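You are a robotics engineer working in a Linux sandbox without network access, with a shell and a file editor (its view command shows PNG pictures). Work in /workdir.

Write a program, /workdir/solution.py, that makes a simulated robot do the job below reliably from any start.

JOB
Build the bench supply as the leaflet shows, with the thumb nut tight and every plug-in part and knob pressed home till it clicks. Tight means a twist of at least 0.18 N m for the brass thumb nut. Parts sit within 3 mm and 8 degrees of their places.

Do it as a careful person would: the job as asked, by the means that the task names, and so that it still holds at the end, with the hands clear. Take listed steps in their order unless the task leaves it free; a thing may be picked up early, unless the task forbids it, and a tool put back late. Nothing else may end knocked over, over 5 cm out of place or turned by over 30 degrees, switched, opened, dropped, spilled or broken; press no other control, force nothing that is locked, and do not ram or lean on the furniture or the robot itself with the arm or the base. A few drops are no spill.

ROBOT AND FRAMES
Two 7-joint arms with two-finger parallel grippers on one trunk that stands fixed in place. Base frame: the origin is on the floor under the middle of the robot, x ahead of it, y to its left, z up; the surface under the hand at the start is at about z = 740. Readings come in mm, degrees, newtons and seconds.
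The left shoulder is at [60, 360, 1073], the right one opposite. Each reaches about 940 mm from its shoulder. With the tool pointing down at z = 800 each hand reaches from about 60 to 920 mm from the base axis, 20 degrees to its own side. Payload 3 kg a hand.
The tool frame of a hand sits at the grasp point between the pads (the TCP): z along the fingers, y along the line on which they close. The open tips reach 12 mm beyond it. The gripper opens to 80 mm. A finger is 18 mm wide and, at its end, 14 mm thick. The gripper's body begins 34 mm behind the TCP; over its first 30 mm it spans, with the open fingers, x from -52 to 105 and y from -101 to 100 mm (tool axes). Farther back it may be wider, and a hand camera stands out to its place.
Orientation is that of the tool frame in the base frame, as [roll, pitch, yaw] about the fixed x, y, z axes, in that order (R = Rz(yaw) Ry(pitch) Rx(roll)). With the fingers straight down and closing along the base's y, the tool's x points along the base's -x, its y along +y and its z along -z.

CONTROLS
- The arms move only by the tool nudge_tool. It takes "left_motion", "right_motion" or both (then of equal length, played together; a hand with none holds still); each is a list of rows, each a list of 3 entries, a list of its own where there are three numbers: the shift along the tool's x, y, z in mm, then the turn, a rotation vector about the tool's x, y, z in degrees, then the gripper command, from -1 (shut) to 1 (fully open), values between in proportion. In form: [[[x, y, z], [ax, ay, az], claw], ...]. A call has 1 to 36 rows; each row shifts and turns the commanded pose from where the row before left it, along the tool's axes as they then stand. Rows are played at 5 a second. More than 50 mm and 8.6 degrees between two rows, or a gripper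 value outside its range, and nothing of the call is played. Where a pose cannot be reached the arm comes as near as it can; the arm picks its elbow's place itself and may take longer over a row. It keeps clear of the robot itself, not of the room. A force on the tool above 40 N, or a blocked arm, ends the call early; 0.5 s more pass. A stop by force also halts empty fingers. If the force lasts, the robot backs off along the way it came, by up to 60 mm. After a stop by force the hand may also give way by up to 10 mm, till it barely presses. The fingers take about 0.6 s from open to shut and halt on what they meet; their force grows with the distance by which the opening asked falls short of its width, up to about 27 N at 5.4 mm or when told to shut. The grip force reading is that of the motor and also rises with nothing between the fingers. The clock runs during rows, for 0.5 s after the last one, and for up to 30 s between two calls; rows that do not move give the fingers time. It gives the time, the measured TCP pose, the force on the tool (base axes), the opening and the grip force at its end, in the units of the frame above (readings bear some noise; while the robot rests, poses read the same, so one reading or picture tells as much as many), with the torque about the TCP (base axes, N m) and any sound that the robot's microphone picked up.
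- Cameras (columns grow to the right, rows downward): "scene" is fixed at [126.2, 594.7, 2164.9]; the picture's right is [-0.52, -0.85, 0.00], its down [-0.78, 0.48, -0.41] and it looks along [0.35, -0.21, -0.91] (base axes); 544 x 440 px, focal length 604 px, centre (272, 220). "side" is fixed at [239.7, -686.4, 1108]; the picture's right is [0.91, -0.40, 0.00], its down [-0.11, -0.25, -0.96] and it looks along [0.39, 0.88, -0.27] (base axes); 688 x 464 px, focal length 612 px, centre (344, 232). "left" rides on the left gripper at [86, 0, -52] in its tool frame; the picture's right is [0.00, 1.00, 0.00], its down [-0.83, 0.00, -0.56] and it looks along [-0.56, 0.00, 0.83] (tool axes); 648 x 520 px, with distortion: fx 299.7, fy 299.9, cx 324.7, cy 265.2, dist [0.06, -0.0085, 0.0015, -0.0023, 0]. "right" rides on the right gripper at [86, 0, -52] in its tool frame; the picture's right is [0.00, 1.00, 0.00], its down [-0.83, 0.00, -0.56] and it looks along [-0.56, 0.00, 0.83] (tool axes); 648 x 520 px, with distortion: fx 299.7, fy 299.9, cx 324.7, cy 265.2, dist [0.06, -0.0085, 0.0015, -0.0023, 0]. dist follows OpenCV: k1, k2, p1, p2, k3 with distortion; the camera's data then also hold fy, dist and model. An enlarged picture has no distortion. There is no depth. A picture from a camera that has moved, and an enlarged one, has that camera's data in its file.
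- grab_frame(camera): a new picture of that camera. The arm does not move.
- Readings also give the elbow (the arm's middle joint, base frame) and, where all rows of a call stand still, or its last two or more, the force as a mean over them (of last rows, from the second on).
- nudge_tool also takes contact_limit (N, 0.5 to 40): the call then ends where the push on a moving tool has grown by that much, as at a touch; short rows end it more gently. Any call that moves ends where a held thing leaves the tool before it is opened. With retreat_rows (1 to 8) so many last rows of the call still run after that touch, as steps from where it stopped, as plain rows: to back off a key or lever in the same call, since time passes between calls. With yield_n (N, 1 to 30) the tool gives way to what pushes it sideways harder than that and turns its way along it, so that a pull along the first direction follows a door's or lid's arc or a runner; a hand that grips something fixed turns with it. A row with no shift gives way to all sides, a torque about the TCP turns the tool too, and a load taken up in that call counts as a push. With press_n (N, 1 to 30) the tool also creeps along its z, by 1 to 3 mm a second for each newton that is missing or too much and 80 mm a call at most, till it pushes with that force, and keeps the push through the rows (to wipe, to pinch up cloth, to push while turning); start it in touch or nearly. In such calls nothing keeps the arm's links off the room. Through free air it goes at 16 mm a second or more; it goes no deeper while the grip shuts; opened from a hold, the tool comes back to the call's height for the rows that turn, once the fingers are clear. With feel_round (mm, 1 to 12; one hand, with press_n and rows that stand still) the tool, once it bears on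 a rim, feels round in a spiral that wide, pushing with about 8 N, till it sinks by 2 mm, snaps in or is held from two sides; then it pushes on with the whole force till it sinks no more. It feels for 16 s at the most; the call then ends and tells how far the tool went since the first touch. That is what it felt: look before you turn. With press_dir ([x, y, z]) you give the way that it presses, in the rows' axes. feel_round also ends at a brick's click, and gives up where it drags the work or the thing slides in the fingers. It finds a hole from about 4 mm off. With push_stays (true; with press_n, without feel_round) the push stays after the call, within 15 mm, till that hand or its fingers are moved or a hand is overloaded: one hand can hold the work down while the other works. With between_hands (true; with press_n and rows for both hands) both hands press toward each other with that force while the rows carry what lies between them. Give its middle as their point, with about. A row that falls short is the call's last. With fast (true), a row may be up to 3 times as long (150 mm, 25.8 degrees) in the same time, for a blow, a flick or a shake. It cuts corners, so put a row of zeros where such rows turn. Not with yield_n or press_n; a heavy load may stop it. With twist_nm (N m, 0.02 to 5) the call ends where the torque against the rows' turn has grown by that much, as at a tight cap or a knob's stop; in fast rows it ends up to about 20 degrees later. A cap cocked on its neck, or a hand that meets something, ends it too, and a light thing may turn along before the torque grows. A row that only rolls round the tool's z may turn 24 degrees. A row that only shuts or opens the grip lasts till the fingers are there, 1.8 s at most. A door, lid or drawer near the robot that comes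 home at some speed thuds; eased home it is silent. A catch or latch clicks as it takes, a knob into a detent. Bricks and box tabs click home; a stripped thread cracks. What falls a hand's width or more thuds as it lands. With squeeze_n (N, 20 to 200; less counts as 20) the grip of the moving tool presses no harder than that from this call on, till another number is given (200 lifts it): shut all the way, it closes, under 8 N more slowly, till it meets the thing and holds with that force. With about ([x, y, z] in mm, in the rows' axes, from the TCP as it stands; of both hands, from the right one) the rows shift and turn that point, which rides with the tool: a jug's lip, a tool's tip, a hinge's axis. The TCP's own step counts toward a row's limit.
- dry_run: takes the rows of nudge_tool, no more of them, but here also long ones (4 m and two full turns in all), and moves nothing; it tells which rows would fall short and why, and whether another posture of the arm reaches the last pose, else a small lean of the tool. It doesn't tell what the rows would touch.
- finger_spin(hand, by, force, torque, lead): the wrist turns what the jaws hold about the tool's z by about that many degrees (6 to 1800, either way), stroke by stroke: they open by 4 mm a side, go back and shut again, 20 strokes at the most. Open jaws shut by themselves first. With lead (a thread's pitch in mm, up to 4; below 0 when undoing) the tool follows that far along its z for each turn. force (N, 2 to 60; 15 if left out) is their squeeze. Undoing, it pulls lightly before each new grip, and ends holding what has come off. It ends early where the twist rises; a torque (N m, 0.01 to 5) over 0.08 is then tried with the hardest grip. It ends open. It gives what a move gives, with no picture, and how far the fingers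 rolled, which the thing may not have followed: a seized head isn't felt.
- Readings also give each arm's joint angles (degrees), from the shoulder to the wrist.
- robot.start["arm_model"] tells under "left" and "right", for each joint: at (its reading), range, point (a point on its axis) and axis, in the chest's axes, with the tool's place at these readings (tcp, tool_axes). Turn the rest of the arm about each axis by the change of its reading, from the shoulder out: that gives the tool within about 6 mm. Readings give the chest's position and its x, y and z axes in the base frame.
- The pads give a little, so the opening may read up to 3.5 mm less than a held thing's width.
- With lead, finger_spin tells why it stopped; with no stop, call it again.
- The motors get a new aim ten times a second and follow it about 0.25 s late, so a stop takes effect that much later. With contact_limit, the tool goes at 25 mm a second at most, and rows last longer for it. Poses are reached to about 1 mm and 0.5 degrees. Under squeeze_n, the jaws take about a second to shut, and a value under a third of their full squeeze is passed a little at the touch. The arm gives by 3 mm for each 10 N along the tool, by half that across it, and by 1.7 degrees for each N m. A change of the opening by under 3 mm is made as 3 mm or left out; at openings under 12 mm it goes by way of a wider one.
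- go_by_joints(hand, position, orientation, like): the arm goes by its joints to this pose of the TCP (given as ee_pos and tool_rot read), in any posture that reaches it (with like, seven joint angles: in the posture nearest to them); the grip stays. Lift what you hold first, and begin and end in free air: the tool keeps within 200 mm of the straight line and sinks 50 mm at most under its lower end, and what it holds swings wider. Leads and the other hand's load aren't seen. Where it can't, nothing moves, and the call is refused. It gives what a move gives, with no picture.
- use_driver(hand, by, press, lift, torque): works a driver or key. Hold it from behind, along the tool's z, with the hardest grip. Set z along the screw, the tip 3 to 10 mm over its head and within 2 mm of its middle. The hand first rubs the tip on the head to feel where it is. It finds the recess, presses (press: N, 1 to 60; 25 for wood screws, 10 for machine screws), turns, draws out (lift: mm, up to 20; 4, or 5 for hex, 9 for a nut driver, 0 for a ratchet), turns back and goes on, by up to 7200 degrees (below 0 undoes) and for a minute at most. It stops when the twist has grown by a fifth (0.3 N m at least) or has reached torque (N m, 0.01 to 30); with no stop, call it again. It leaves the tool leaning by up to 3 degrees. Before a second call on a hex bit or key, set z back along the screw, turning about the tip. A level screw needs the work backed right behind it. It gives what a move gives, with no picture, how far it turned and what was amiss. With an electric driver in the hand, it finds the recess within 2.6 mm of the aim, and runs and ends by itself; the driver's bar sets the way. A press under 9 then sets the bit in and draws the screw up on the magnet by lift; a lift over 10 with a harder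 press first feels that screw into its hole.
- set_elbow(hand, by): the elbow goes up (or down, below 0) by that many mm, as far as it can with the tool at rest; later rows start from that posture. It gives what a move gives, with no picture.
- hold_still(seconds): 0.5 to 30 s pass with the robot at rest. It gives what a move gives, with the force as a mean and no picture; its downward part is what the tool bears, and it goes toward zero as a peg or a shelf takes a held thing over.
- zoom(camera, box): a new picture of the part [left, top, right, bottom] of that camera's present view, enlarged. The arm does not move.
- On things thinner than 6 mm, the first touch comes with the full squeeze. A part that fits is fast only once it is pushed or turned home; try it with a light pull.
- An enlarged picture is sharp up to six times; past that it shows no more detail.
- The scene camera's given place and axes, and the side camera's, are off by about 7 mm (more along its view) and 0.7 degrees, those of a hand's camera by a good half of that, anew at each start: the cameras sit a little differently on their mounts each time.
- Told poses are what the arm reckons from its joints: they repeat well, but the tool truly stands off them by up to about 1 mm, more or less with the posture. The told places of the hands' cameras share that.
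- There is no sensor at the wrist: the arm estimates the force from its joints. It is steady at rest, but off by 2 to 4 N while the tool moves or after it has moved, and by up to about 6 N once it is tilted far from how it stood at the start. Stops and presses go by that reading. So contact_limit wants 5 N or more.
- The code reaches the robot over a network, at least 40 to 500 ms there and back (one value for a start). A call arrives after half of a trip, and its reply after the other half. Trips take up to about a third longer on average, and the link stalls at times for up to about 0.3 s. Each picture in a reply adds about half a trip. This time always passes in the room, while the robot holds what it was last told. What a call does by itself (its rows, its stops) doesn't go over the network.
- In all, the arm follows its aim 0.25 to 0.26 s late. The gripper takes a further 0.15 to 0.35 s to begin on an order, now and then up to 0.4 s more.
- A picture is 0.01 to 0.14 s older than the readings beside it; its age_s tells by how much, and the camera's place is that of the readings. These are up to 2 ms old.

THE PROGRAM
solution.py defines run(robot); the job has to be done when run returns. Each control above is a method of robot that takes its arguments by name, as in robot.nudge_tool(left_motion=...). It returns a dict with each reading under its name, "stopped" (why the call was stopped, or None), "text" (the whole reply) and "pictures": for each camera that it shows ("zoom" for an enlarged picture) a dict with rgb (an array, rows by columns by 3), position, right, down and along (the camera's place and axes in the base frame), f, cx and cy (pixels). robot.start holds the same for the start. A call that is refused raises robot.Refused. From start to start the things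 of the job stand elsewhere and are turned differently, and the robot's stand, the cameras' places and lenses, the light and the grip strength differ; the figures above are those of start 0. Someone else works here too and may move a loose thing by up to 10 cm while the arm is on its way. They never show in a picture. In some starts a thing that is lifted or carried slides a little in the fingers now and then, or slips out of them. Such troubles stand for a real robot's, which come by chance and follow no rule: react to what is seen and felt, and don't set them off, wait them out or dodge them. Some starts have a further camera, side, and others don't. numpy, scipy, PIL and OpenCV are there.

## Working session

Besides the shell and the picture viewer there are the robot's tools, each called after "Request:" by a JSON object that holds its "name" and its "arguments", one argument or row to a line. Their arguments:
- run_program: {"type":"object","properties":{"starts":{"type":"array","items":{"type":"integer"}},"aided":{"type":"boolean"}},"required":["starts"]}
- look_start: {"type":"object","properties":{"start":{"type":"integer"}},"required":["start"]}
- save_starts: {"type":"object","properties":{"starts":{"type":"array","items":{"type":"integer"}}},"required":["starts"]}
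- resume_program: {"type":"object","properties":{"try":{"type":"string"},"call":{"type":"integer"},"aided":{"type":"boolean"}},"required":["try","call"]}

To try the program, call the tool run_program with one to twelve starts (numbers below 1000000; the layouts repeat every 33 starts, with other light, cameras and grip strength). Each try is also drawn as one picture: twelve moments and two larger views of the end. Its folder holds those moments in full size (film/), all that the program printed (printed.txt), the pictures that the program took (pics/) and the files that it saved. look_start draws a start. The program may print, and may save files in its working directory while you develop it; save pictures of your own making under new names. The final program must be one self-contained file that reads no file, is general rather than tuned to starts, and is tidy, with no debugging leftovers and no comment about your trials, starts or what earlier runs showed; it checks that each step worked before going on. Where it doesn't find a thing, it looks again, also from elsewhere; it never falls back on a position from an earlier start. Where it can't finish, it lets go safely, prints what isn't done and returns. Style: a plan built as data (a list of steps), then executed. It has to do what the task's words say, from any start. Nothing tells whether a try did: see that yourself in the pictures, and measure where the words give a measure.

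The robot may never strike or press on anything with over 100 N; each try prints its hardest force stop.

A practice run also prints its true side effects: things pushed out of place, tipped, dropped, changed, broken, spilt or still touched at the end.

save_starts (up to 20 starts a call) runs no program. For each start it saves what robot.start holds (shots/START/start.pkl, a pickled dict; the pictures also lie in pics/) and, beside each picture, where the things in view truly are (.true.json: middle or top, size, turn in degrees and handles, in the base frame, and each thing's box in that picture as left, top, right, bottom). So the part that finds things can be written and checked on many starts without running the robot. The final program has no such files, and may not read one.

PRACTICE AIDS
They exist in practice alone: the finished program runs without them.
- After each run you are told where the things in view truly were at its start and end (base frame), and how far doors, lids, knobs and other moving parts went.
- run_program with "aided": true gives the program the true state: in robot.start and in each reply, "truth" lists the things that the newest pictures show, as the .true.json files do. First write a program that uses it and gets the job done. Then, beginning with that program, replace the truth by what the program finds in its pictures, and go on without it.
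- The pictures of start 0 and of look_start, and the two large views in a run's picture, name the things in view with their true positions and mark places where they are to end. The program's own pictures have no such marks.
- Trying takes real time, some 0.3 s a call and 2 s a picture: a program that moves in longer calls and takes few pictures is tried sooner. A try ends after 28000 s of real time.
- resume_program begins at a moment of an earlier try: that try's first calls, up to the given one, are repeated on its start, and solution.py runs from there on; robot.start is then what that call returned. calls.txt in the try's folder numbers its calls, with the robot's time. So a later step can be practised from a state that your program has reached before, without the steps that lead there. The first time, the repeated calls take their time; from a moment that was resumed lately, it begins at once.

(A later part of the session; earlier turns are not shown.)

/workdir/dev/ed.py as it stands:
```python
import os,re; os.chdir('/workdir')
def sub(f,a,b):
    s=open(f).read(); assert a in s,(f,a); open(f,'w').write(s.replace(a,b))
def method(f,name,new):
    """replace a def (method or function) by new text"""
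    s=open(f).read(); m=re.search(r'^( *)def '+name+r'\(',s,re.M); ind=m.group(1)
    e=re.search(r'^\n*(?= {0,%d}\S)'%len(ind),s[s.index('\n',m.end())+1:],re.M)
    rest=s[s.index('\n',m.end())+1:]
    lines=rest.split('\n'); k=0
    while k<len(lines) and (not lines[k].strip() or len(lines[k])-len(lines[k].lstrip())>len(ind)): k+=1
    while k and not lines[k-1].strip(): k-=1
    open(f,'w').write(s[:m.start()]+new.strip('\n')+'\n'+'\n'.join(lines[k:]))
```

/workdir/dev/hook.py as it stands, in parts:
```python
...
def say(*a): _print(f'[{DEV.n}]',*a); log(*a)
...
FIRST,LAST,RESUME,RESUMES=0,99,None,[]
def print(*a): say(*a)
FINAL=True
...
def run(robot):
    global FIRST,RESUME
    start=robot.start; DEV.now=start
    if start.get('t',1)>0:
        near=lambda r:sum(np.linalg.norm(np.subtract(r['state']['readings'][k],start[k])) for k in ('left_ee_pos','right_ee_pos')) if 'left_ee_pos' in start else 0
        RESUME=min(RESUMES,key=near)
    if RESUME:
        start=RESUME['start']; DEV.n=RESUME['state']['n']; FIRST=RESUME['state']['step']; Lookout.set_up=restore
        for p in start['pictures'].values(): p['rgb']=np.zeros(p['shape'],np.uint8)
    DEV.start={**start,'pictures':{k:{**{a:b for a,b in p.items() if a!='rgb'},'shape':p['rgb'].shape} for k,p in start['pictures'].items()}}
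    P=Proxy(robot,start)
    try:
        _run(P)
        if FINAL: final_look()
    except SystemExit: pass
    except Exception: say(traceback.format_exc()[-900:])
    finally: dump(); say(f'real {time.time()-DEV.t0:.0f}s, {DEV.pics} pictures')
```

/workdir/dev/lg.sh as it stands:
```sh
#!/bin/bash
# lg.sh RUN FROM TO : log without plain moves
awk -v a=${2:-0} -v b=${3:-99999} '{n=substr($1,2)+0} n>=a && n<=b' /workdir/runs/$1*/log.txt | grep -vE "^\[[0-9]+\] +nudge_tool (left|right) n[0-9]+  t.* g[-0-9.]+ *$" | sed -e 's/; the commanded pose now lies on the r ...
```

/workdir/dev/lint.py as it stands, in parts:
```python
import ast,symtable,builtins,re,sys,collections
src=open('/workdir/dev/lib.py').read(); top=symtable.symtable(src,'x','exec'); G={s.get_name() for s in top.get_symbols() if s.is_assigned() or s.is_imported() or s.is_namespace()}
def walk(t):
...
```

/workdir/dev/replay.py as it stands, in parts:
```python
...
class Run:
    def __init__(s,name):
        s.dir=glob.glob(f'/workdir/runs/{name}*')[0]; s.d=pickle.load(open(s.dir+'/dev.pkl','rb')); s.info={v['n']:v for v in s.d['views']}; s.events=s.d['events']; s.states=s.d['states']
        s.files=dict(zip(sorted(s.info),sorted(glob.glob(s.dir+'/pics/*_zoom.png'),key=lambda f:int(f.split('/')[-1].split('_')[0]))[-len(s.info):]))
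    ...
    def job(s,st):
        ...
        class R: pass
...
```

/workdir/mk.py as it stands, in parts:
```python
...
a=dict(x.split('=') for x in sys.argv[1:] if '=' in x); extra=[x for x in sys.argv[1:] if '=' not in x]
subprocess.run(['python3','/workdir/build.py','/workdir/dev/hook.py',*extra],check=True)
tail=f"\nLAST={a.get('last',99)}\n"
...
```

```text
    self.follow(direct[0] if direct else self.detour(start, joints, goal, obstacles))
                                         ~~~~~~~~~~~^^^^^^^^^^^^^^^^^^^^^^^^^^^^^^^^
  File "solution.py", line 1267, in detour
    raise Trouble(f'no clear way for the {self.side} hand')
<run_path>.Trouble: no clear way for the left hand

[486] real 2440s, 121 pictures

start 3: the program ran to its end; ended at 839 s after 342 calls; force stops 0; side effects: none; picture: runs/014_start3/film.png
truly, at the start (base frame, mm): supply chassis middle [616.0, 294.0, 786.0], turned -90.0 degrees; ring transformer middle [780.0, 711.0, 761.0], turned -106.0 degrees; clamp disc middle [757.0, 542.0, 758.0], turned 96.0 degrees; brass thumb nut middle [728.0, 650.0, 759.0], turned 170.0 degrees; finned regulator middle [477.0, 190.0, 759.0], turned -151.0 degrees; finned regulator middle [577.0, 121.0, 763.0], turned -24.0 degrees; fan cassette middle [711.0, -147.0, 749.0], turned 1.0 degrees; square rectifier middle [673.0, 564.0, 760.0], turned -8.0 degrees; blue capacitor middle [441.0, 575.0, 751.0], turned 19.0 degrees; blue capacitor middle [705.0, 510.0, 763.0], turned 81.0 degrees; blue capacitor middle [608.0, 668.0, 763.0], turned 34.0 degrees; blue capacitor middle [398.0, 438.0, 751.0], turned -173.0 degrees; orange relay middle [662.0, 64.0, 762.0], turned 137.0 degrees; orange relay middle [700.0, -70.0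, 762.0], turned -83.0 degrees; red blade fuse middle [581.0, 722.0, 745.0], turned -127.0 degrees; blue blade fuse middle [488.0, 702.0, 750.0], turned 140.0 degrees
truly, at the end (base frame, mm): supply chassis middle [616.0, 294.0, 786.0], turned -90.0 degrees; ring transformer middle [677.0, 397.0, 782.0], turned 148.0 degrees; clamp disc middle [676.0, 397.0, 802.0], turned 109.0 degrees; brass thumb nut middle [676.0, 397.0, 815.0], turned 100.0 degrees; finned regulator middle [676.0, 314.0, 788.0], turned 90.0 degrees; finned regulator middle [676.0, 249.0, 788.0], turned -90.0 degrees; fan cassette middle [676.0, 182.0, 800.0], turned -90.0 degrees; square rectifier middle [673.0, 564.0, 760.0], turned -8.0 degrees; blue capacitor middle [441.0, 575.0, 751.0], turned 19.0 degrees; blue capacitor middle [705.0, 510.0, 763.0], turned 81.0 degrees; blue capacitor middle [608.0, 667.0, 763.0], turned 34.0 degrees; blue capacitor middle [398.0, 438.0, 751.0], turned -173.0 degrees; orange relay middle [662.0, 64.0, 762.0], turned 145.0 degrees; orange relay middle [700.0, -70.0, 762.0], turned -93.0 degrees; red blade fuse middle [581.0, 722.0, 745.0], turned -127.0 degrees; blue blade fuse middle [487.0, 702.0, 750.0], turned 139.0 degrees
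[62] ring transformer: the ring transformer is not where it was seen
[289] rectifier: no clear way for the left hand
[292] rectifier: no clear way for the left hand
[295] rectifier: no clear way for the left hand
[298] rectifier: no clear way for the left hand
[301] rectifier: no clear way for the left hand
[304] rectifier: no clear way for the left hand
[306] rectifier: no clear way for the left hand
[308] rectifier: no clear way for the left hand
[310] rectifier: no clear way for the left hand
[312] rectifier: no clear way for the left hand
[314] rectifier: no clear way for the left hand
[316] rectifier: no clear way for the left hand
[318] rectifier: no clear way for the left hand
[320] rectifier: no clear way for the left hand
[322] rectifier: no clear way for the left hand
[324] rectifier: no clear way for the left hand
[326] rectifier: no clear way for the left hand
[328] rectifier: no clear way for the left hand
[330] rectifier: no clear way for the left hand
[332] rectifier: no clear way for the left hand
[334] rectifier: no clear way for the left hand
[336] rectifier: no clear way for the left hand
[338] rectifier: no clear way for the left hand
[340] rectifier: no clear way for the left hand
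[342] Stopped, as too many tries. Not done: rectifier, capacitor, capacitor, capacitor, capacitor, relay, relay, red fuse, blue fuse, yellow fuse, terminal, terminal, red knob, white knob
[342] Traceback (most recent call last):
  File "solution.py", line 2279, in run
    if FINAL: final_look()
              ~~~~~~~~~~^^
  File "solution.py", line 2256, in final_look
    j.left.travel(j.left.vantage(b.board[:3,3],270,30,[yaw])); v=j.left.look(b.board[:3,3],165); out.append(v)
    ~~~~~~~~~~~~~^^^^^^^^^^^^^^^^^^^^^^^^^^^^^^^^^^^^^^^^^^^^
  File "solution.py", line 1252, in travel
    self.follow(direct[0] if direct else self.detour(start, joints, goal, obstacles))
                                         ~~~~~~~~~~~^^^^^^^^^^^^^^^^^^^^^^^^^^^^^^^^
  File "solution.py", line 1267, in detour
    raise Trouble(f'no clear way for the {self.side} hand')
<run_path>.Trouble: no clear way for the left hand

[342] real 1333s, 86 pictures

start 4: the program ran to its end; ended at 1652 s after 649 calls; force stops 0; side effects: none; picture: runs/014_start4/film.png
truly, at the start (base frame, mm): supply chassis middle [616.0, 194.0, 786.0], turned -90.0 degrees; ring transformer middle [748.0, 555.0, 766.0], turned -90.0 degrees; clamp disc middle [861.0, 462.0, 746.0], turned -21.0 degrees; brass thumb nut middle [739.0, 254.0, 759.0], turned -128.0 degrees; finned regulator middle [575.0, -146.0, 763.0], turned -37.0 degrees; finned regulator middle [745.0, -253.0, 751.0], turned -178.0 degrees; fan cassette middle [748.0, -86.0, 761.0], turned 154.0 degrees; square rectifier middle [512.0, 605.0, 755.0], turned -94.0 degrees; blue capacitor middle [471.0, 361.0, 751.0], turned 119.0 degrees; blue capacitor middle [817.0, 573.0, 751.0], turned -178.0 degrees; blue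 capacitor middle [512.0, 446.0, 763.0], turned 75.0 degrees; blue capacitor middle [838.0, 530.0, 751.0], turned -138.0 degrees; orange relay middle [812.0, -87.0, 750.0], turned -53.0 degrees; orange relay middle [639.0, -28.0, 762.0], turned -164.0 degrees; red blade fuse middle [707.0, 607.0, 750.0], turned 74.0 degrees; blue blade fuse middle [537.0, 625.0, 745.0], turned -146.0 degrees
truly, at the end (base frame, mm): supply chassis middle [616.0, 194.0, 786.0], turned -90.0 degrees; ring transformer middle [676.0, 297.0, 782.0], turned -174.0 degrees; clamp disc middle [676.0, 297.0, 802.0], turned 24.0 degrees; brass thumb nut middle [676.0, 297.0, 815.0], turned -157.0 degrees; finned regulator middle [676.0, 214.0, 788.0], turned 90.0 degrees; finned regulator middle [676.0, 149.0, 788.0], turned 90.0 degrees; fan cassette middle [676.0, 82.0, 800.0], turned 90.0 degrees; square rectifier middle [610.0, 312.0, 776.0], turned 180.0 degrees; blue capacitor middle [614.0, 266.0, 786.0], turned -35.0 degrees; blue capacitor middle [614.0, 146.0, 786.0], turned 167.0 degrees; blue capacitor middle [614.0, 226.0, 786.0], turned -95.0 degrees; blue capacitor middle [614.0, 186.0, 786.0], turned -94.0 degrees; orange relay middle [812.0, -87.0, 750.0], turned -53.0 degrees; orange relay middle [639.0, -28.0, 762.0], turned -162.0 degrees; red blade fuse middle [707.0, 608.0, 750.0], turned 75.0 degrees; blue blade fuse middle [537.0, 625.0, 745.0], turned -146.0 degrees
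[368] capacitor: the right hand was stopped: stopped in row 35 (right hand): the held thing left the tool; the commanded pose is now the measured one
[405] capacitor: the right hand was stopped: stopped in row 19 (right hand): the held thing left the tool; the commanded pose is now the measured one
[450] capacitor: the right hand was stopped: stopped in row 7 (left hand): the held thing left the tool; the commanded pose is now the measured one
[508] capacitor: the capacitor is not where it was seen
[587] relay: no clear way for the right hand
[589] relay: no clear way for the right hand
[592] relay: no clear way for the right hand
[594] relay: no clear way for the right hand
[597] relay: no clear way for the right hand
[599] relay: no clear way for the right hand
[602] relay: no clear way for the right hand
[604] relay: no clear way for the right hand
[607] relay: no clear way for the right hand
[609] relay: no clear way for the right hand
[612] relay: no clear way for the right hand
[614] relay: no clear way for the right hand
[617] relay: no clear way for the right hand
[619] relay: no clear way for the right hand
[622] relay: no clear way for the right hand
[624] relay: no clear way for the right hand
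[627] relay: no clear way for the right hand
[629] relay: no clear way for the right hand
[632] relay: no clear way for the right hand
[634] relay: no clear way for the right hand
[637] relay: no clear way for the right hand
[639] relay: no clear way for the right hand
[642] relay: no clear way for the right hand
[644] relay: no clear way for the right hand
[646] Stopped, as too many tries. Not done: relay, relay, red fuse, blue fuse, yellow fuse, terminal, terminal, red knob, white knob
[649] Traceback (most recent call last):
  File "solution.py", line 2279, in run
    if FINAL: final_look()
              ~~~~~~~~~~^^
  File "solution.py", line 2256, in final_look
    j.left.travel(j.left.vantage(b.board[:3,3],270,30,[yaw])); v=j.left.look(b.board[:3,3],165); out.append(v)
    ~~~~~~~~~~~~~^^^^^^^^^^^^^^^^^^^^^^^^^^^^^^^^^^^^^^^^^^^^
  File "solution.py", line 1253, in travel
    raise Trouble(f'the {self.side} hand does not get to its aim')
<run_path>.Trouble: the left hand does not get to its aim

[649] real 2135s, 168 pictures

start 5: the program ran to its end; ended at 1065 s after 468 calls; force stops 0; side effects: none; picture: runs/014_start5/film.png
truly, at the start (base frame, mm): supply chassis middle [608.0, 299.0, 786.0], turned -179.0 degrees; ring transformer middle [763.0, 638.0, 766.0], turned -14.0 degrees; clamp disc middle [610.0, 672.0, 746.0], turned 76.0 degrees; brass thumb nut middle [670.0, 459.0, 759.0], turned 36.0 degrees; finned regulator middle [778.0, -146.0, 763.0], turned 8.0 degrees; finned regulator middle [729.0, 71.0, 763.0], turned 52.0 degrees; fan cassette middle [580.0, -103.0, 761.0], turned 98.0 degrees; square rectifier middle [494.0, 522.0, 760.0], turned 97.0 degrees; blue capacitor middle [787.0, 558.0, 763.0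], turned 95.0 degrees; blue capacitor middle [606.0, 432.0, 763.0], turned -178.0 degrees; blue capacitor middle [443.0, 347.0, 751.0], turned 92.0 degrees; blue capacitor middle [463.0, 575.0, 751.0], turned 111.0 degrees; orange relay middle [774.0, -5.0, 762.0], turned 50.0 degrees; orange relay middle [760.0, -86.0, 762.0], turned 1.0 degrees; red blade fuse middle [841.0, 471.0, 745.0], turned -62.0 degrees; blue blade fuse middle [757.0, 710.0, 745.0], turned 61.0 degrees
truly, at the end (base frame, mm): supply chassis middle [608.0, 299.0, 786.0], turned -179.0 degrees; ring transformer middle [712.0, 240.0, 782.0], turned 49.0 degrees; clamp disc middle [711.0, 240.0, 802.0], turned 133.0 degrees; brass thumb nut middle [712.0, 240.0, 815.0], turned -26.0 degrees; finned regulator middle [564.0, 238.0, 788.0], turned 1.0 degrees; finned regulator middle [629.0, 239.0, 788.0], turned 1.0 degrees; fan cassette middle [497.0, 238.0, 800.0], turned -179.0 degrees; square rectifier middle [726.0, 306.0, 776.0], turned 1.0 degrees; blue capacitor middle [788.0, 558.0, 763.0], turned 95.0 degrees; blue capacitor middle [661.0, 450.0, 763.0], turned -95.0 degrees; blue capacitor middle [680.0, 302.0, 786.0], turned 5.0 degrees; blue capacitor middle [640.0, 301.0, 786.0], turned -100.0 degrees; orange relay middle [774.0, -5.0, 762.0], turned 71.0 degrees; orange relay middle [760.0, -86.0, 762.0], turned -32.0 degrees; red blade fuse middle [841.0, 471.0, 745.0], turned -62.0 degrees; blue blade fuse middle [757.0, 710.0, 745.0], turned 61.0 degrees
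[353] capacitor: the capacitor is not where it was seen
[409] capacitor: no clear way for the left hand
[411] capacitor: no clear way for the left hand
[414] capacitor: no clear way for the left hand
[416] capacitor: no clear way for the left hand
[419] capacitor: no clear way for the left hand
[421] capacitor: no clear way for the left hand
[424] capacitor: no clear way for the left hand
[426] capacitor: no clear way for the left hand
[429] capacitor: no clear way for the left hand
[431] capacitor: no clear way for the left hand
[434] capacitor: no clear way for the left hand
[436] capacitor: no clear way for the left hand
[439] capacitor: no clear way for the left hand
[441] capacitor: no clear way for the left hand
[444] capacitor: no clear way for the left hand
[446] capacitor: no clear way for the left hand
[449] capacitor: no clear way for the left hand
[451] capacitor: no clear way for the left hand
[454] capacitor: no clear way for the left hand
[456] capacitor: no clear way for the left hand
[459] capacitor: no clear way for the left hand
[461] capacitor: no clear way for the left hand
[464] capacitor: no clear way for the left hand
[466] capacitor: no clear way for the left hand
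[468] Stopped, as too many tries. Not done: capacitor, capacitor, relay, relay, red fuse, blue fuse, yellow fuse, terminal, terminal, red knob, white knob
[468] Traceback (most recent call last):
  File "solution.py", line 2279, in run
    if FINAL: final_look()
              ~~~~~~~~~~^^
  File "solution.py", line 2256, in final_look
    j.left.travel(j.left.vantage(b.board[:3,3],270,30,[yaw])); v=j.left.look(b.board[:3,3],165); out.append(v)
    ~~~~~~~~~~~~~^^^^^^^^^^^^^^^^^^^^^^^^^^^^^^^^^^^^^^^^^^^^
  File "solution.py", line 1252, in travel
    self.follow(direct[0] if direct else self.detour(start, joints, goal, obstacles))
                                         ~~~~~~~~~~~^^^^^^^^^^^^^^^^^^^^^^^^^^^^^^^^
  File "solution.py", line 1267, in detour
    raise Trouble(f'no clear way for the {self.side} hand')
<run_path>.Trouble: no clear way for the left hand

[468] real 1662s, 127 pictures

start 6: the program ran to its end; ended at 1254 s after 470 calls; force stops 0; side effects: none; picture: runs/014_start6/film.png
truly, at the start (base frame, mm): supply chassis middle [616.0, 194.0, 786.0], turned -90.0 degrees; ring transformer middle [758.0, 575.0, 766.0], turned -63.0 degrees; clamp disc middle [696.0, 673.0, 746.0], turned -63.0 degrees; brass thumb nut middle [740.0, 245.0, 759.0], turned -103.0 degrees; finned regulator middle [509.0, 10.0, 763.0], turned 104.0 degrees; finned regulator middle [477.0, -122.0, 759.0], turned 42.0 degrees; fan cassette middle [746.0, -126.0, 761.0], turned 179.0 degrees; square rectifier middle [612.0, 399.0, 760.0], turned 118.0 degrees; blue capacitor middle [667.0, 571.0, 763.0], turned 163.0 degrees; blue capacitor middle [630.0, 582.0, 763.0], turned -4.0 degrees; blue capacitor middle [410.0, 387.0, 751.0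], turned 176.0 degrees; blue capacitor middle [474.0, 169.0, 757.0], turned -139.0 degrees; orange relay middle [618.0, -1.0, 762.0], turned 71.0 degrees; orange relay middle [657.0, -188.0, 762.0], turned -69.0 degrees; red blade fuse middle [556.0, 583.0, 757.0], turned 93.0 degrees; blue blade fuse middle [812.0, 431.0, 745.0], turned -127.0 degrees
truly, at the end (base frame, mm): supply chassis middle [616.0, 194.0, 786.0], turned -90.0 degrees; ring transformer middle [677.0, 298.0, 782.0], turned -151.0 degrees; clamp disc middle [675.0, 297.0, 802.0], turned -9.0 degrees; brass thumb nut middle [676.0, 297.0, 815.0], turned -119.0 degrees; finned regulator middle [676.0, 214.0, 788.0], turned 90.0 degrees; finned regulator middle [676.0, 149.0, 788.0], turned 90.0 degrees; fan cassette middle [676.0, 82.0, 800.0], turned -90.0 degrees; square rectifier middle [610.0, 312.0, 776.0], turned 180.0 degrees; blue capacitor middle [614.0, 186.0, 786.0], turned -29.0 degrees; blue capacitor middle [614.0, 227.0, 786.0], turned 60.0 degrees; blue capacitor middle [410.0, 387.0, 751.0], turned 176.0 degrees; blue capacitor middle [614.0, 266.0, 786.0], turned -80.0 degrees; orange relay middle [618.0, -2.0, 762.0], turned 90.0 degrees; orange relay middle [657.0, -189.0, 762.0], turned -79.0 degrees; red blade fuse middle [556.0, 583.0, 757.0], turned 93.0 degrees; blue blade fuse middle [812.0, 431.0, 745.0], turned -127.0 degrees
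[304] capacitor: no clear way for the right hand
[417] capacitor: no clear way for the right hand
[419] capacitor: no clear way for the right hand
[421] capacitor: no clear way for the right hand
[423] capacitor: no clear way for the right hand
[425] capacitor: no clear way for the right hand
[427] capacitor: no clear way for the right hand
[429] capacitor: no clear way for the right hand
[431] capacitor: no clear way for the right hand
[433] capacitor: no clear way for the right hand
[435] capacitor: no clear way for the right hand
[437] capacitor: no clear way for the right hand
[439] capacitor: no clear way for the right hand
[441] capacitor: no clear way for the right hand
[443] capacitor: no clear way for the right hand
[445] capacitor: no clear way for the right hand
[447] capacitor: no clear way for the right hand
[449] capacitor: no clear way for the right hand
[451] capacitor: no clear way for the right hand
[453] capacitor: no clear way for the right hand
[455] capacitor: no clear way for the right hand
[457] capacitor: no clear way for the right hand
[459] capacitor: no clear way for the right hand
[461] capacitor: no clear way for the right hand
[463] capacitor: no clear way for the right hand
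[465] Stopped, as too many tries. Not done: capacitor, relay, relay, red fuse, blue fuse, yellow fuse, terminal, terminal, red knob, white knob
[470] real 1947s, 113 pictures

start 7: the program ran to its end; ended at 1346 s after 335 calls; force stops 0; side effects: none; picture: runs/014_start7/film.png
truly, at the start (base frame, mm): supply chassis middle [616.0, 244.0, 786.0], turned -90.0 degrees; ring transformer middle [787.0, 655.0, 762.0], turned -62.0 degrees; clamp disc middle [636.0, 710.0, 746.0], turned 129.0 degrees; brass thumb nut middle [736.0, 357.0, 759.0], turned -35.0 degrees; finned regulator middle [741.0, 39.0, 772.0], turned -90.0 degrees; finned regulator middle [644.0, 68.0, 763.0], turned 0.0 degrees; fan cassette middle [539.0, -61.0, 761.0], turned 98.0 degrees; square rectifier middle [707.0, 690.0, 748.0], turned -156.0 degrees; blue capacitor middle [565.0, 502.0, 763.0], turned -27.0 degrees; blue capacitor middle [469.0, 171.0, 751.0], turned -37.0 degrees; blue capacitor middle [706.0, 496.0, 763.0], turned 46.0 degrees; blue capacitor middle [789.0, 520.0, 763.0], turned 109.0 degrees; orange relay middle [444.0, 280.0, 750.0], turned -120.0 degrees; orange relay middle [647.0, -116.0, 762.0], turned 86.0 degrees; red blade fuse middle [628.0, 592.0, 757.0], turned -150.0 degrees; blue blade fuse middle [650.0, 521.0, 757.0], turned -28.0 degrees
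truly, at the end (base frame, mm): supply chassis middle [615.0, 244.0, 786.0], turned -90.0 degrees; ring transformer middle [675.0, 348.0, 782.0], turned 162.0 degrees; clamp disc middle [674.0, 347.0, 802.0], turned 174.0 degrees; brass thumb nut middle [674.0, 348.0, 815.0], turned -63.0 degrees; finned regulator middle [741.0, 39.0, 772.0], turned -90.0 degrees; finned regulator middle [465.0, -51.0, 751.0], turned -86.0 degrees; fan cassette middle [676.0, 133.0, 800.0], turned -90.0 degrees; square rectifier middle [707.0, 690.0, 748.0], turned -156.0 degrees; blue capacitor middle [565.0, 502.0, 763.0], turned -27.0 degrees; blue capacitor middle [469.0, 171.0, 751.0], turned -37.0 degrees; blue capacitor middle [706.0, 495.0, 763.0], turned 46.0 degrees; blue capacitor middle [790.0, 520.0, 763.0], turned 109.0 degrees; orange relay middle [444.0, 280.0, 750.0], turned -120.0 degrees; orange relay middle [647.0, -116.0, 762.0], turned 103.0 degrees; red blade fuse middle [627.0, 591.0, 757.0], turned -150.0 degrees; blue blade fuse middle [651.0, 520.0, 757.0], turned -28.0 degrees
[89] clamp disc: the left hand was stopped: stopped in row 2 (left hand): the held thing left the tool; the commanded pose is now the measured one
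[228] regulator: the right hand does not get to its aim
[233] regulator: the right hand does not get to its aim
[238] regulator: the right hand does not get to its aim
[243] regulator: the right hand does not get to its aim
[248] regulator: the right hand does not get to its aim
[253] regulator: the right hand does not get to its aim
[258] regulator: the right hand does not get to its aim
[263] regulator: the right hand does not get to its aim
[268] regulator: the right hand does not get to its aim
[273] regulator: the right hand does not get to its aim
[278] regulator: the right hand does not get to its aim
[283] regulator: the right hand does not get to its aim
[288] regulator: the right hand does not get to its aim
[293] regulator: the right hand does not get to its aim
[298] regulator: the right hand does not get to its aim
[303] regulator: the right hand does not get to its aim
[308] regulator: the right hand does not get to its aim
[312] regulator: the right hand was stopped: stopped in row 29 (right hand): the held thing left the tool; the commanded pose is now the measured one
[319] regulator: there is no way to take it
[321] regulator: there is no way to take it
[323] regulator: there is no way to take it
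[325] regulator: there is no way to take it
[327] regulator: there is no way to take it
[329] Stopped, as too many tries. Not done: regulator, regulator, rectifier, capacitor, capacitor, capacitor, capacitor, relay, relay, red fuse, blue fuse, yellow fuse, terminal, terminal, red knob, white knob
[335] real 2005s, 65 pictures

start 8: the program ran to its end; ended at 1302 s after 474 calls; force stops 0; side effects: none; picture: runs/014_start8/film.png
truly, at the start (base frame, mm): supply chassis middle [616.0, 244.0, 786.0], turned -90.0 degrees; ring transformer middle [706.0, 688.0, 754.0], turned -38.0 degrees; clamp disc middle [846.0, 576.0, 746.0], turned -18.0 degrees; brass thumb nut middle [701.0, 444.0, 759.0], turned -173.0 degrees; finned regulator middle [682.0, -22.0, 763.0], turned 57.0 degrees; finned regulator middle [582.0, -89.0, 763.0], turned 63.0 degrees; fan cassette middle [647.0, -111.0, 761.0], turned -162.0 degrees; square rectifier middle [601.0, 452.0, 760.0], turned -123.0 degrees; blue capacitor middle [577.0, 676.0, 751.0], turned 33.0 degrees; blue capacitor middle [603.0, 586.0, 763.0], turned -6.0 degrees; blue capacitor middle [465.0, 294.0, 751.0], turned -147.0 degrees; blue capacitor middle [439.0, 423.0, 751.0], turned 67.0 degrees; orange relay middle [792.0, -176.0, 750.0], turned -73.0 degrees; orange relay middle [480.0, -44.0, 758.0], turned -180.0 degrees; red blade fuse middle [624.0, 527.0, 757.0], turned -3.0 degrees; blue blade fuse middle [740.0, 237.0, 757.0], turned -96.0 degrees
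truly, at the end (base frame, mm): supply chassis middle [616.0, 244.0, 786.0], turned -90.0 degrees; ring transformer middle [676.0, 347.0, 782.0], turned -144.0 degrees; clamp disc middle [675.0, 347.0, 802.0], turned -172.0 degrees; brass thumb nut middle [676.0, 347.0, 815.0], turned -38.0 degrees; finned regulator middle [676.0, 199.0, 788.0], turned 90.0 degrees; finned regulator middle [676.0, 264.0, 788.0], turned 90.0 degrees; fan cassette middle [676.0, 132.0, 800.0], turned 90.0 degrees; square rectifier middle [610.0, 362.0, 776.0], turned 179.0 degrees; blue capacitor middle [577.0, 676.0, 751.0], turned 33.0 degrees; blue capacitor middle [603.0, 586.0, 763.0], turned -6.0 degrees; blue capacitor middle [388.0, 56.0, 751.0], turned -90.0 degrees; blue capacitor middle [439.0, 423.0, 751.0], turned 67.0 degrees; orange relay middle [792.0, -176.0, 750.0], turned -73.0 degrees; orange relay middle [479.0, -45.0, 758.0], turned -180.0 degrees; red blade fuse middle [624.0, 527.0, 757.0], turned -3.0 degrees; blue blade fuse middle [740.0, 237.0, 757.0], turned -96.0 degrees
[104] clamp disc: it is not at its place
[128] clamp disc: it is not at its place
[350] capacitor: the right hand does not get to its aim
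[355] capacitor: the right hand does not get to its aim
[360] capacitor: the right hand does not get to its aim
[365] capacitor: the right hand does not get to its aim
[370] capacitor: the right hand does not get to its aim
[375] capacitor: the right hand does not get to its aim
[380] capacitor: the right hand does not get to its aim
[385] capacitor: the right hand does not get to its aim
[390] capacitor: the right hand does not get to its aim
[395] capacitor: the right hand does not get to its aim
[400] capacitor: the right hand does not get to its aim
[405] capacitor: the right hand does not get to its aim
[410] capacitor: the right hand does not get to its aim
[415] capacitor: the right hand does not get to its aim
[420] capacitor: the right hand does not get to its aim
[425] capacitor: the right hand does not get to its aim
[430] capacitor: the right hand does not get to its aim
[435] capacitor: the right hand does not get to its aim
[440] capacitor: the right hand does not get to its aim
[445] capacitor: the right hand does not get to its aim
[450] capacitor: the right hand does not get to its aim
[455] capacitor: the right hand does not get to its aim
[460] capacitor: the right hand does not get to its aim
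[462] Stopped, as too many tries. Not done: capacitor, capacitor, capacitor, capacitor, relay, relay, red fuse, blue fuse, yellow fuse, terminal, terminal, red knob, white knob
[474] real 1733s, 94 pictures

start 9: the program ran to its end; ended at 972 s after 390 calls; force stops 0; side effects: none; picture: runs/014_start9/film.png
truly, at the start (base frame, mm): supply chassis middle [666.0, 194.0, 786.0], turned -90.0 degrees; ring transformer middle [841.0, 603.0, 762.0], turned -99.0 degrees; clamp disc middle [647.0, 598.0, 757.0], turned 58.0 degrees; brass thumb nut middle [764.0, 543.0, 759.0], turned 141.0 degrees; finned regulator middle [703.0, -150.0, 763.0], turned 53.0 degrees; finned regulator middle [559.0, -11.0, 763.0], turned 102.0 degrees; fan cassette middle [523.0, -163.0, 757.0], turned -180.0 degrees; square rectifier middle [626.0, 443.0, 760.0], turned -77.0 degrees; blue capacitor middle [674.0, 555.0, 763.0], turned 104.0 degrees; blue capacitor middle [773.0, 408.0, 763.0], turned 172.0 degrees; blue capacitor middle [503.0, 342.0, 751.0], turned 67.0 degrees; blue capacitor middle [533.0, 627.0, 751.0], turned 151.0 degrees; orange relay middle [584.0, -179.0, 762.0], turned -62.0 degrees; orange relay middle [870.0, -155.0, 750.0], turned -106.0 degrees; red blade fuse middle [762.0, 614.0, 749.0], turned 73.0 degrees; blue blade fuse middle [556.0, 563.0, 757.0], turned -40.0 degrees
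truly, at the end (base frame, mm): supply chassis middle [666.0, 194.0, 786.0], turned -90.0 degrees; ring transformer middle [726.0, 297.0, 782.0], turned 86.0 degrees; clamp disc middle [726.0, 298.0, 802.0], turned -33.0 degrees; brass thumb nut middle [726.0, 297.0, 815.0], turned -113.0 degrees; finned regulator middle [726.0, 149.0, 788.0], turned 90.0 degrees; finned regulator middle [726.0, 214.0, 788.0], turned 90.0 degrees; fan cassette middle [726.0, 82.0, 800.0], turned 90.0 degrees; square rectifier middle [626.0, 443.0, 760.0], turned -77.0 degrees; blue capacitor middle [674.0, 555.0, 763.0], turned 104.0 degrees; blue capacitor middle [773.0, 408.0, 763.0], turned 172.0 degrees; blue capacitor middle [503.0, 342.0, 751.0], turned 67.0 degrees; blue capacitor middle [533.0, 627.0, 751.0], turned 151.0 degrees; orange relay middle [584.0, -179.0, 762.0], turned -74.0 degrees; orange relay middle [870.0, -155.0, 750.0], turned -106.0 degrees; red blade fuse middle [762.0, 614.0, 749.0], turned 73.0 degrees; blue blade fuse middle [556.0, 563.0, 757.0], turned -39.0 degrees
[62] ring transformer: the ring transformer is not where it was seen
[83] ring transformer: the left hand was stopped: stopped in row 2 (left hand): the held thing left the tool; the commanded pose is now the measured one
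[187] fan: the right hand was stopped: stopped in row 8 (left hand): the held thing left the tool; the commanded pose is now the measured one
[221] fan: the left hand was stopped: stopped in row 33 (left hand): the held thing left the tool; the commanded pose is now the measured one
[337] rectifier: there is no way to take it
[339] rectifier: there is no way to take it
[341] rectifier: there is no way to take it
[343] rectifier: there is no way to take it
[345] rectifier: there is no way to take it
[347] rectifier: there is no way to take it
[349] rectifier: there is no way to take it
[351] rectifier: there is no way to take it
[353] rectifier: there is no way to take it
[355] rectifier: there is no way to take it
[357] rectifier: there is no way to take it
[359] rectifier: there is no way to take it
[361] rectifier: there is no way to take it
[363] rectifier: there is no way to take it
[365] rectifier: there is no way to take it
[367] rectifier: there is no way to take it
[369] rectifier: there is no way to take it
[371] rectifier: there is no way to take it
[373] rectifier: there is no way to take it
[375] rectifier: there is no way to take it
[377] rectifier: there is no way to take it
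[379] rectifier: there is no way to take it
[381] rectifier: there is no way to take it
[383] rectifier: there is no way to take it
[385] Stopped, as too many tries. Not done: rectifier, capacitor, capacitor, capacitor, capacitor, relay, relay, red fuse, blue fuse, yellow fuse, terminal, terminal, red knob, white knob
[390] real 1448s, 96 pictures

start 10: the program ran to its end; ended at 636 s after 261 calls; force stops 0; side effects: supply sink0 is still touched; picture: runs/014_start10/film.png
truly, at the start (base frame, mm): supply chassis middle [616.0, 294.0, 786.0], turned -90.0 degrees; ring transformer middle [653.0, 572.0, 766.0], turned 176.0 degrees; clamp disc middle [446.0, 728.0, 746.0], turned 139.0 degrees; brass thumb nut middle [834.0, 554.0, 747.0], turned -56.0 degrees; finned regulator middle [606.0, 86.0, 763.0], turned 46.0 degrees; finned regulator middle [820.0, -91.0, 751.0], turned 114.0 degrees; fan cassette middle [681.0, -59.0, 761.0], turned 175.0 degrees; square rectifier middle [437.0, 628.0, 748.0], turned 178.0 degrees; blue capacitor middle [500.0, 602.0, 763.0], turned -19.0 degrees; blue capacitor middle [743.0, 348.0, 763.0], turned 84.0 degrees; blue capacitor middle [685.0, 724.0, 751.0], turned 38.0 degrees; blue capacitor middle [450.0, 307.0, 751.0], turned 32.0 degrees; orange relay middle [731.0, 437.0, 762.0], turned 124.0 degrees; orange relay middle [664.0, 89.0, 762.0], turned 155.0 degrees; red blade fuse middle [651.0, 750.0, 745.0], turned 33.0 degrees; blue blade fuse middle [614.0, 695.0, 756.0], turned 90.0 degrees
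truly, at the end (base frame, mm): supply chassis middle [617.0, 294.0, 786.0], turned -90.0 degrees; ring transformer middle [678.0, 397.0, 782.0], turned -39.0 degrees; clamp disc middle [677.0, 397.0, 802.0], turned 49.0 degrees; brass thumb nut middle [677.0, 397.0, 815.0], turned -32.0 degrees; finned regulator middle [370.0, 569.0, 967.0], turned -89.0 degrees; finned regulator middle [820.0, -91.0, 751.0], turned 114.0 degrees; fan cassette middle [676.0, 182.0, 800.0], turned -90.0 degrees; square rectifier middle [437.0, 628.0, 748.0], turned 178.0 degrees; blue capacitor middle [500.0, 602.0, 763.0], turned -19.0 degrees; blue capacitor middle [743.0, 348.0, 763.0], turned 84.0 degrees; blue capacitor middle [685.0, 724.0, 751.0], turned 38.0 degrees; blue capacitor middle [450.0, 307.0, 751.0], turned 32.0 degrees; orange relay middle [733.0, 437.0, 762.0], turned 116.0 degrees; orange relay middle [664.0, 89.0, 762.0], turned 154.0 degrees; red blade fuse middle [651.0, 750.0, 745.0], turned 33.0 degrees; blue blade fuse middle [615.0, 695.0, 756.0], turned 90.0 degrees
[209] regulator: no clear way for the right hand
[211] regulator: no clear way for the right hand
[213] regulator: no clear way for the right hand
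[215] regulator: no clear way for the right hand
[217] regulator: no clear way for the right hand
[219] regulator: no clear way for the right hand
[221] regulator: no clear way for the right hand
[223] regulator: no clear way for the right hand
[225] regulator: no clear way for the right hand
[227] regulator: no clear way for the right hand
[229] regulator: no clear way for the right hand
[231] regulator: no clear way for the right hand
[233] regulator: no clear way for the right hand
[235] regulator: no clear way for the right hand
[237] regulator: no clear way for the right hand
[239] regulator: no clear way for the right hand
[241] regulator: no clear way for the right hand
[243] regulator: no clear way for the right hand
[245] regulator: no clear way for the right hand
[247] regulator: no clear way for the right hand
[249] regulator: no clear way for the right hand
[251] regulator: no clear way for the right hand
[253] regulator: no clear way for the right hand
[255] Stopped, as too many tries. Not done: regulator, regulator, rectifier, capacitor, capacitor, capacitor, capacitor, relay, relay, red fuse, blue fuse, yellow fuse, terminal, terminal, red knob, white knob
[261] real 1036s, 62 pictures

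start 11: the program ran to its end; ended at 1159 s after 346 calls; force stops 0; side effects: none; picture: runs/014_start11/film.png
truly, at the start (base frame, mm): supply chassis middle [616.0, 344.0, 786.0], turned -90.0 degrees; ring transformer middle [531.0, 796.0, 754.0], turned 24.0 degrees; clamp disc middle [372.0, 743.0, 746.0], turned 64.0 degrees; brass thumb nut middle [629.0, 731.0, 759.0], turned 1.0 degrees; finned regulator middle [556.0, 24.0, 763.0], turned 5.0 degrees; finned regulator middle [502.0, 144.0, 763.0], turned 117.0 degrees; fan cassette middle [840.0, -5.0, 749.0], turned 119.0 degrees; square rectifier middle [565.0, 725.0, 760.0], turned -102.0 degrees; blue capacitor middle [563.0, 579.0, 763.0], turned -103.0 degrees; blue capacitor middle [482.0, 369.0, 759.0], turned -180.0 degrees; blue capacitor middle [786.0, 715.0, 763.0], turned -152.0 degrees; blue capacitor middle [742.0, 382.0, 763.0], turned -133.0 degrees; orange relay middle [764.0, 48.0, 762.0], turned 123.0 degrees; orange relay middle [747.0, 159.0, 762.0], turned -121.0 degrees; red blade fuse middle [468.0, 397.0, 745.0], turned -31.0 degrees; blue blade fuse middle [734.0, 307.0, 757.0], turned 175.0 degrees
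truly, at the end (base frame, mm): supply chassis middle [616.0, 344.0, 786.0], turned -90.0 degrees; ring transformer middle [676.0, 447.0, 782.0], turned 64.0 degrees; clamp disc middle [675.0, 447.0, 802.0], turned -6.0 degrees; brass thumb nut middle [675.0, 447.0, 815.0], turned -70.0 degrees; finned regulator middle [676.0, 299.0, 788.0], turned -90.0 degrees; finned regulator middle [676.0, 364.0, 788.0], turned 90.0 degrees; fan cassette middle [676.0, 232.0, 800.0], turned -90.0 degrees; square rectifier middle [565.0, 725.0, 760.0], turned -102.0 degrees; blue capacitor middle [563.0, 579.0, 763.0], turned -103.0 degrees; blue capacitor middle [481.0, 369.0, 759.0], turned 175.0 degrees; blue capacitor middle [786.0, 715.0, 763.0], turned -152.0 degrees; blue capacitor middle [742.0, 382.0, 763.0], turned -133.0 degrees; orange relay middle [764.0, 47.0, 762.0], turned 98.0 degrees; orange relay middle [747.0, 159.0, 762.0], turned -95.0 degrees; red blade fuse middle [468.0, 397.0, 745.0], turned -31.0 degrees; blue blade fuse middle [734.0, 307.0, 757.0], turned 175.0 degrees
[87] clamp disc: the jaws shut to 0 mm instead of 22 mm
[95] clamp disc: the clamp disc is not where it was seen
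[292] rectifier: the rectifier is not where it was seen
[295] rectifier: there is no way to take it
[297] rectifier: there is no way to take it
[299] rectifier: there is no way to take it
[301] rectifier: there is no way to take it
[303] rectifier: there is no way to take it
[305] rectifier: there is no way to take it
[307] rectifier: there is no way to take it
[309] rectifier: there is no way to take it
[311] rectifier: there is no way to take it
[313] rectifier: there is no way to take it
[315] rectifier: there is no way to take it
[317] rectifier: there is no way to take it
[319] rectifier: there is no way to take it
[321] rectifier: there is no way to take it
[323] rectifier: there is no way to take it
[325] rectifier: there is no way to take it
[327] rectifier: there is no way to take it
[329] rectifier: there is no way to take it
[331] rectifier: there is no way to take it
[333] rectifier: there is no way to take it
[335] rectifier: there is no way to take it
[337] rectifier: there is no way to take it
[339] rectifier: there is no way to take it
[341] Stopped, as too many tries. Not done: rectifier, capacitor, capacitor, capacitor, capacitor, relay, relay, red fuse, blue fuse, yellow fuse, terminal, terminal, red knob, white knob
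[346] real 1780s, 81 pictures
```

```bash
cd /workdir; python3 - <<'E'
import sys; sys.path.insert(0,'/workdir/dev')
from ed import *
sub('dev/hook.py',"def print(*a): say(*a)","def print(*a): (say if str(a[0]).startswith('Stopped') else log)('!!',*a)")
sub('dev/hook.py',"traceback.format_exc()[-900:]","traceback.format_exc()[-330:]")
E
cd dev; cat > t.py <<'E'
from replay import *
np.set_printoptions(precision=0,suppress=True,linewidth=170)
for s,c in ((0,709),(2,427),(3,292),(4,587),(5,409),(6,304),(6,417),(7,228),(8,350),(10,209)):
    r=Run(f'014_start{s}/'); c=min(n for n in r.states if n>=c); st=r.states[c]; R=st['readings']
    for h in ('left','right'): print(s,c,h,np.array(R[h+'_ee_pos']),np.array(R[h+'_tool_rot']),np.array(R[h+'_joint angles']),st['arms'][h=='right']['load'])
j=r.job(st); print(j.left.linkage.low,j.left.linkage.high,j.right.linkage.low,j.right.linkage.high)
E
sed -i "s|s.dir=glob.glob(f'/workdir/runs/{name}\*')\[0\]|s.dir=sorted(glob.glob(f'/workdir/runs/{name}*'.replace('/*','')))[0]|" replay.py; sed -i 's|/workdir/runs/$1\*/log.txt|/workdir/runs/$1/log.txt|' lg.sh; python3 t.py
```

```text
0 709 left [404.  51. 877.] [180.  43.  69.] [  52.    9.  -21.  143.   73.   48. -141.] 13
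0 709 right [384.  -2. 897.] [-179.   46. -109.] [ -45.   51.   73.  142. -137.   13.   72.] None
2 427 left [811. 641. 844.] [ 180.    1. -133.] [ 143.  -74. -137.   42.  -44.   73.   38.] None
2 427 right [ 380. -499.  993.] [-180.    0. -180.] [-143.   55.  120.  156.  -50.   69.   15.] None
3 292 left [679. 565. 849.] [ 180.  -10. -128.] [ 122.  -50. -133.   94.  -34.   61.   52.] None
3 292 right [ 379. -500.  988.] [180.   0. 180.] [-145.   53.  121.  157.  -48.   66.   13.] None
4 587 left [380. 569. 992.] [180.  -0. 180.] [ 36. -55. -66. 150. -53.  71.   7.] None
4 587 right [638. -28. 860.] [180.  -9. -88.] [-106.  -53.  128.   94.   37.   59.  -81.] None
5 409 left [787. 563. 848.] [-180.  -10. -112.] [ 140.  -66. -139.   59.  -31.   72.   62.] None
5 409 right [ 380. -500.  990.] [ 180.    0. -180.] [-145.   54.  120.  157.  -48.   67.   13.] None
6 304 left [380. 570. 992.] [-180.   -0. -180.] [ 22. -38. -56. 152. -37.  58.  -5.] None
6 304 right [ 381. -500.  990.] [ 180.    0. -180.] [-139.   61.  116.  156.  -54.   74.   18.] None
6 417 left [380. 570. 990.] [-180.    0.  180.] [ 27. -42. -60. 152. -42.  60.  -2.] None
6 417 right [ 380. -500.  990.] [-180.    0. -180.] [-135.   68.  115.  155.  -59.   80.   22.] None
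7 228 left [381. 571. 990.] [-180.   -0.  180.] [  7. -28. -41. 154. -24.  51. -16.] None
7 228 right [395.  25. 880.] [-177.   45. -108.] [-12.  33.  55. 154.  -0. -33. -42.] 4
8 350 left [380. 570. 990.] [ 180.   -0. -180.] [-16. -23. -17. 155.  -9.  48. -26.] None
8 350 right [396.  28. 862.] [-180.   45. -110.] [-13.  38.  55. 153.   2. -33. -47.] 8
10 209 left [404.  48. 881.] [-178.   45.   71.] [  73.   11.  -42.  143.   77.   54. -140.] 4
10 209 right [386.   0. 898.] [ 177.   45. -112.] [ -7.  21.  39. 156. -36. -32.  -7.] None
[-164.  -99. -164.    6. -164.  -33. -209.] [164.  99. 164. 174. 164. 179. 119.] [-164.  -99. -164.    6. -164.  -33. -209.] [164.  99. 164. 174. 164. 179. 119.]
```

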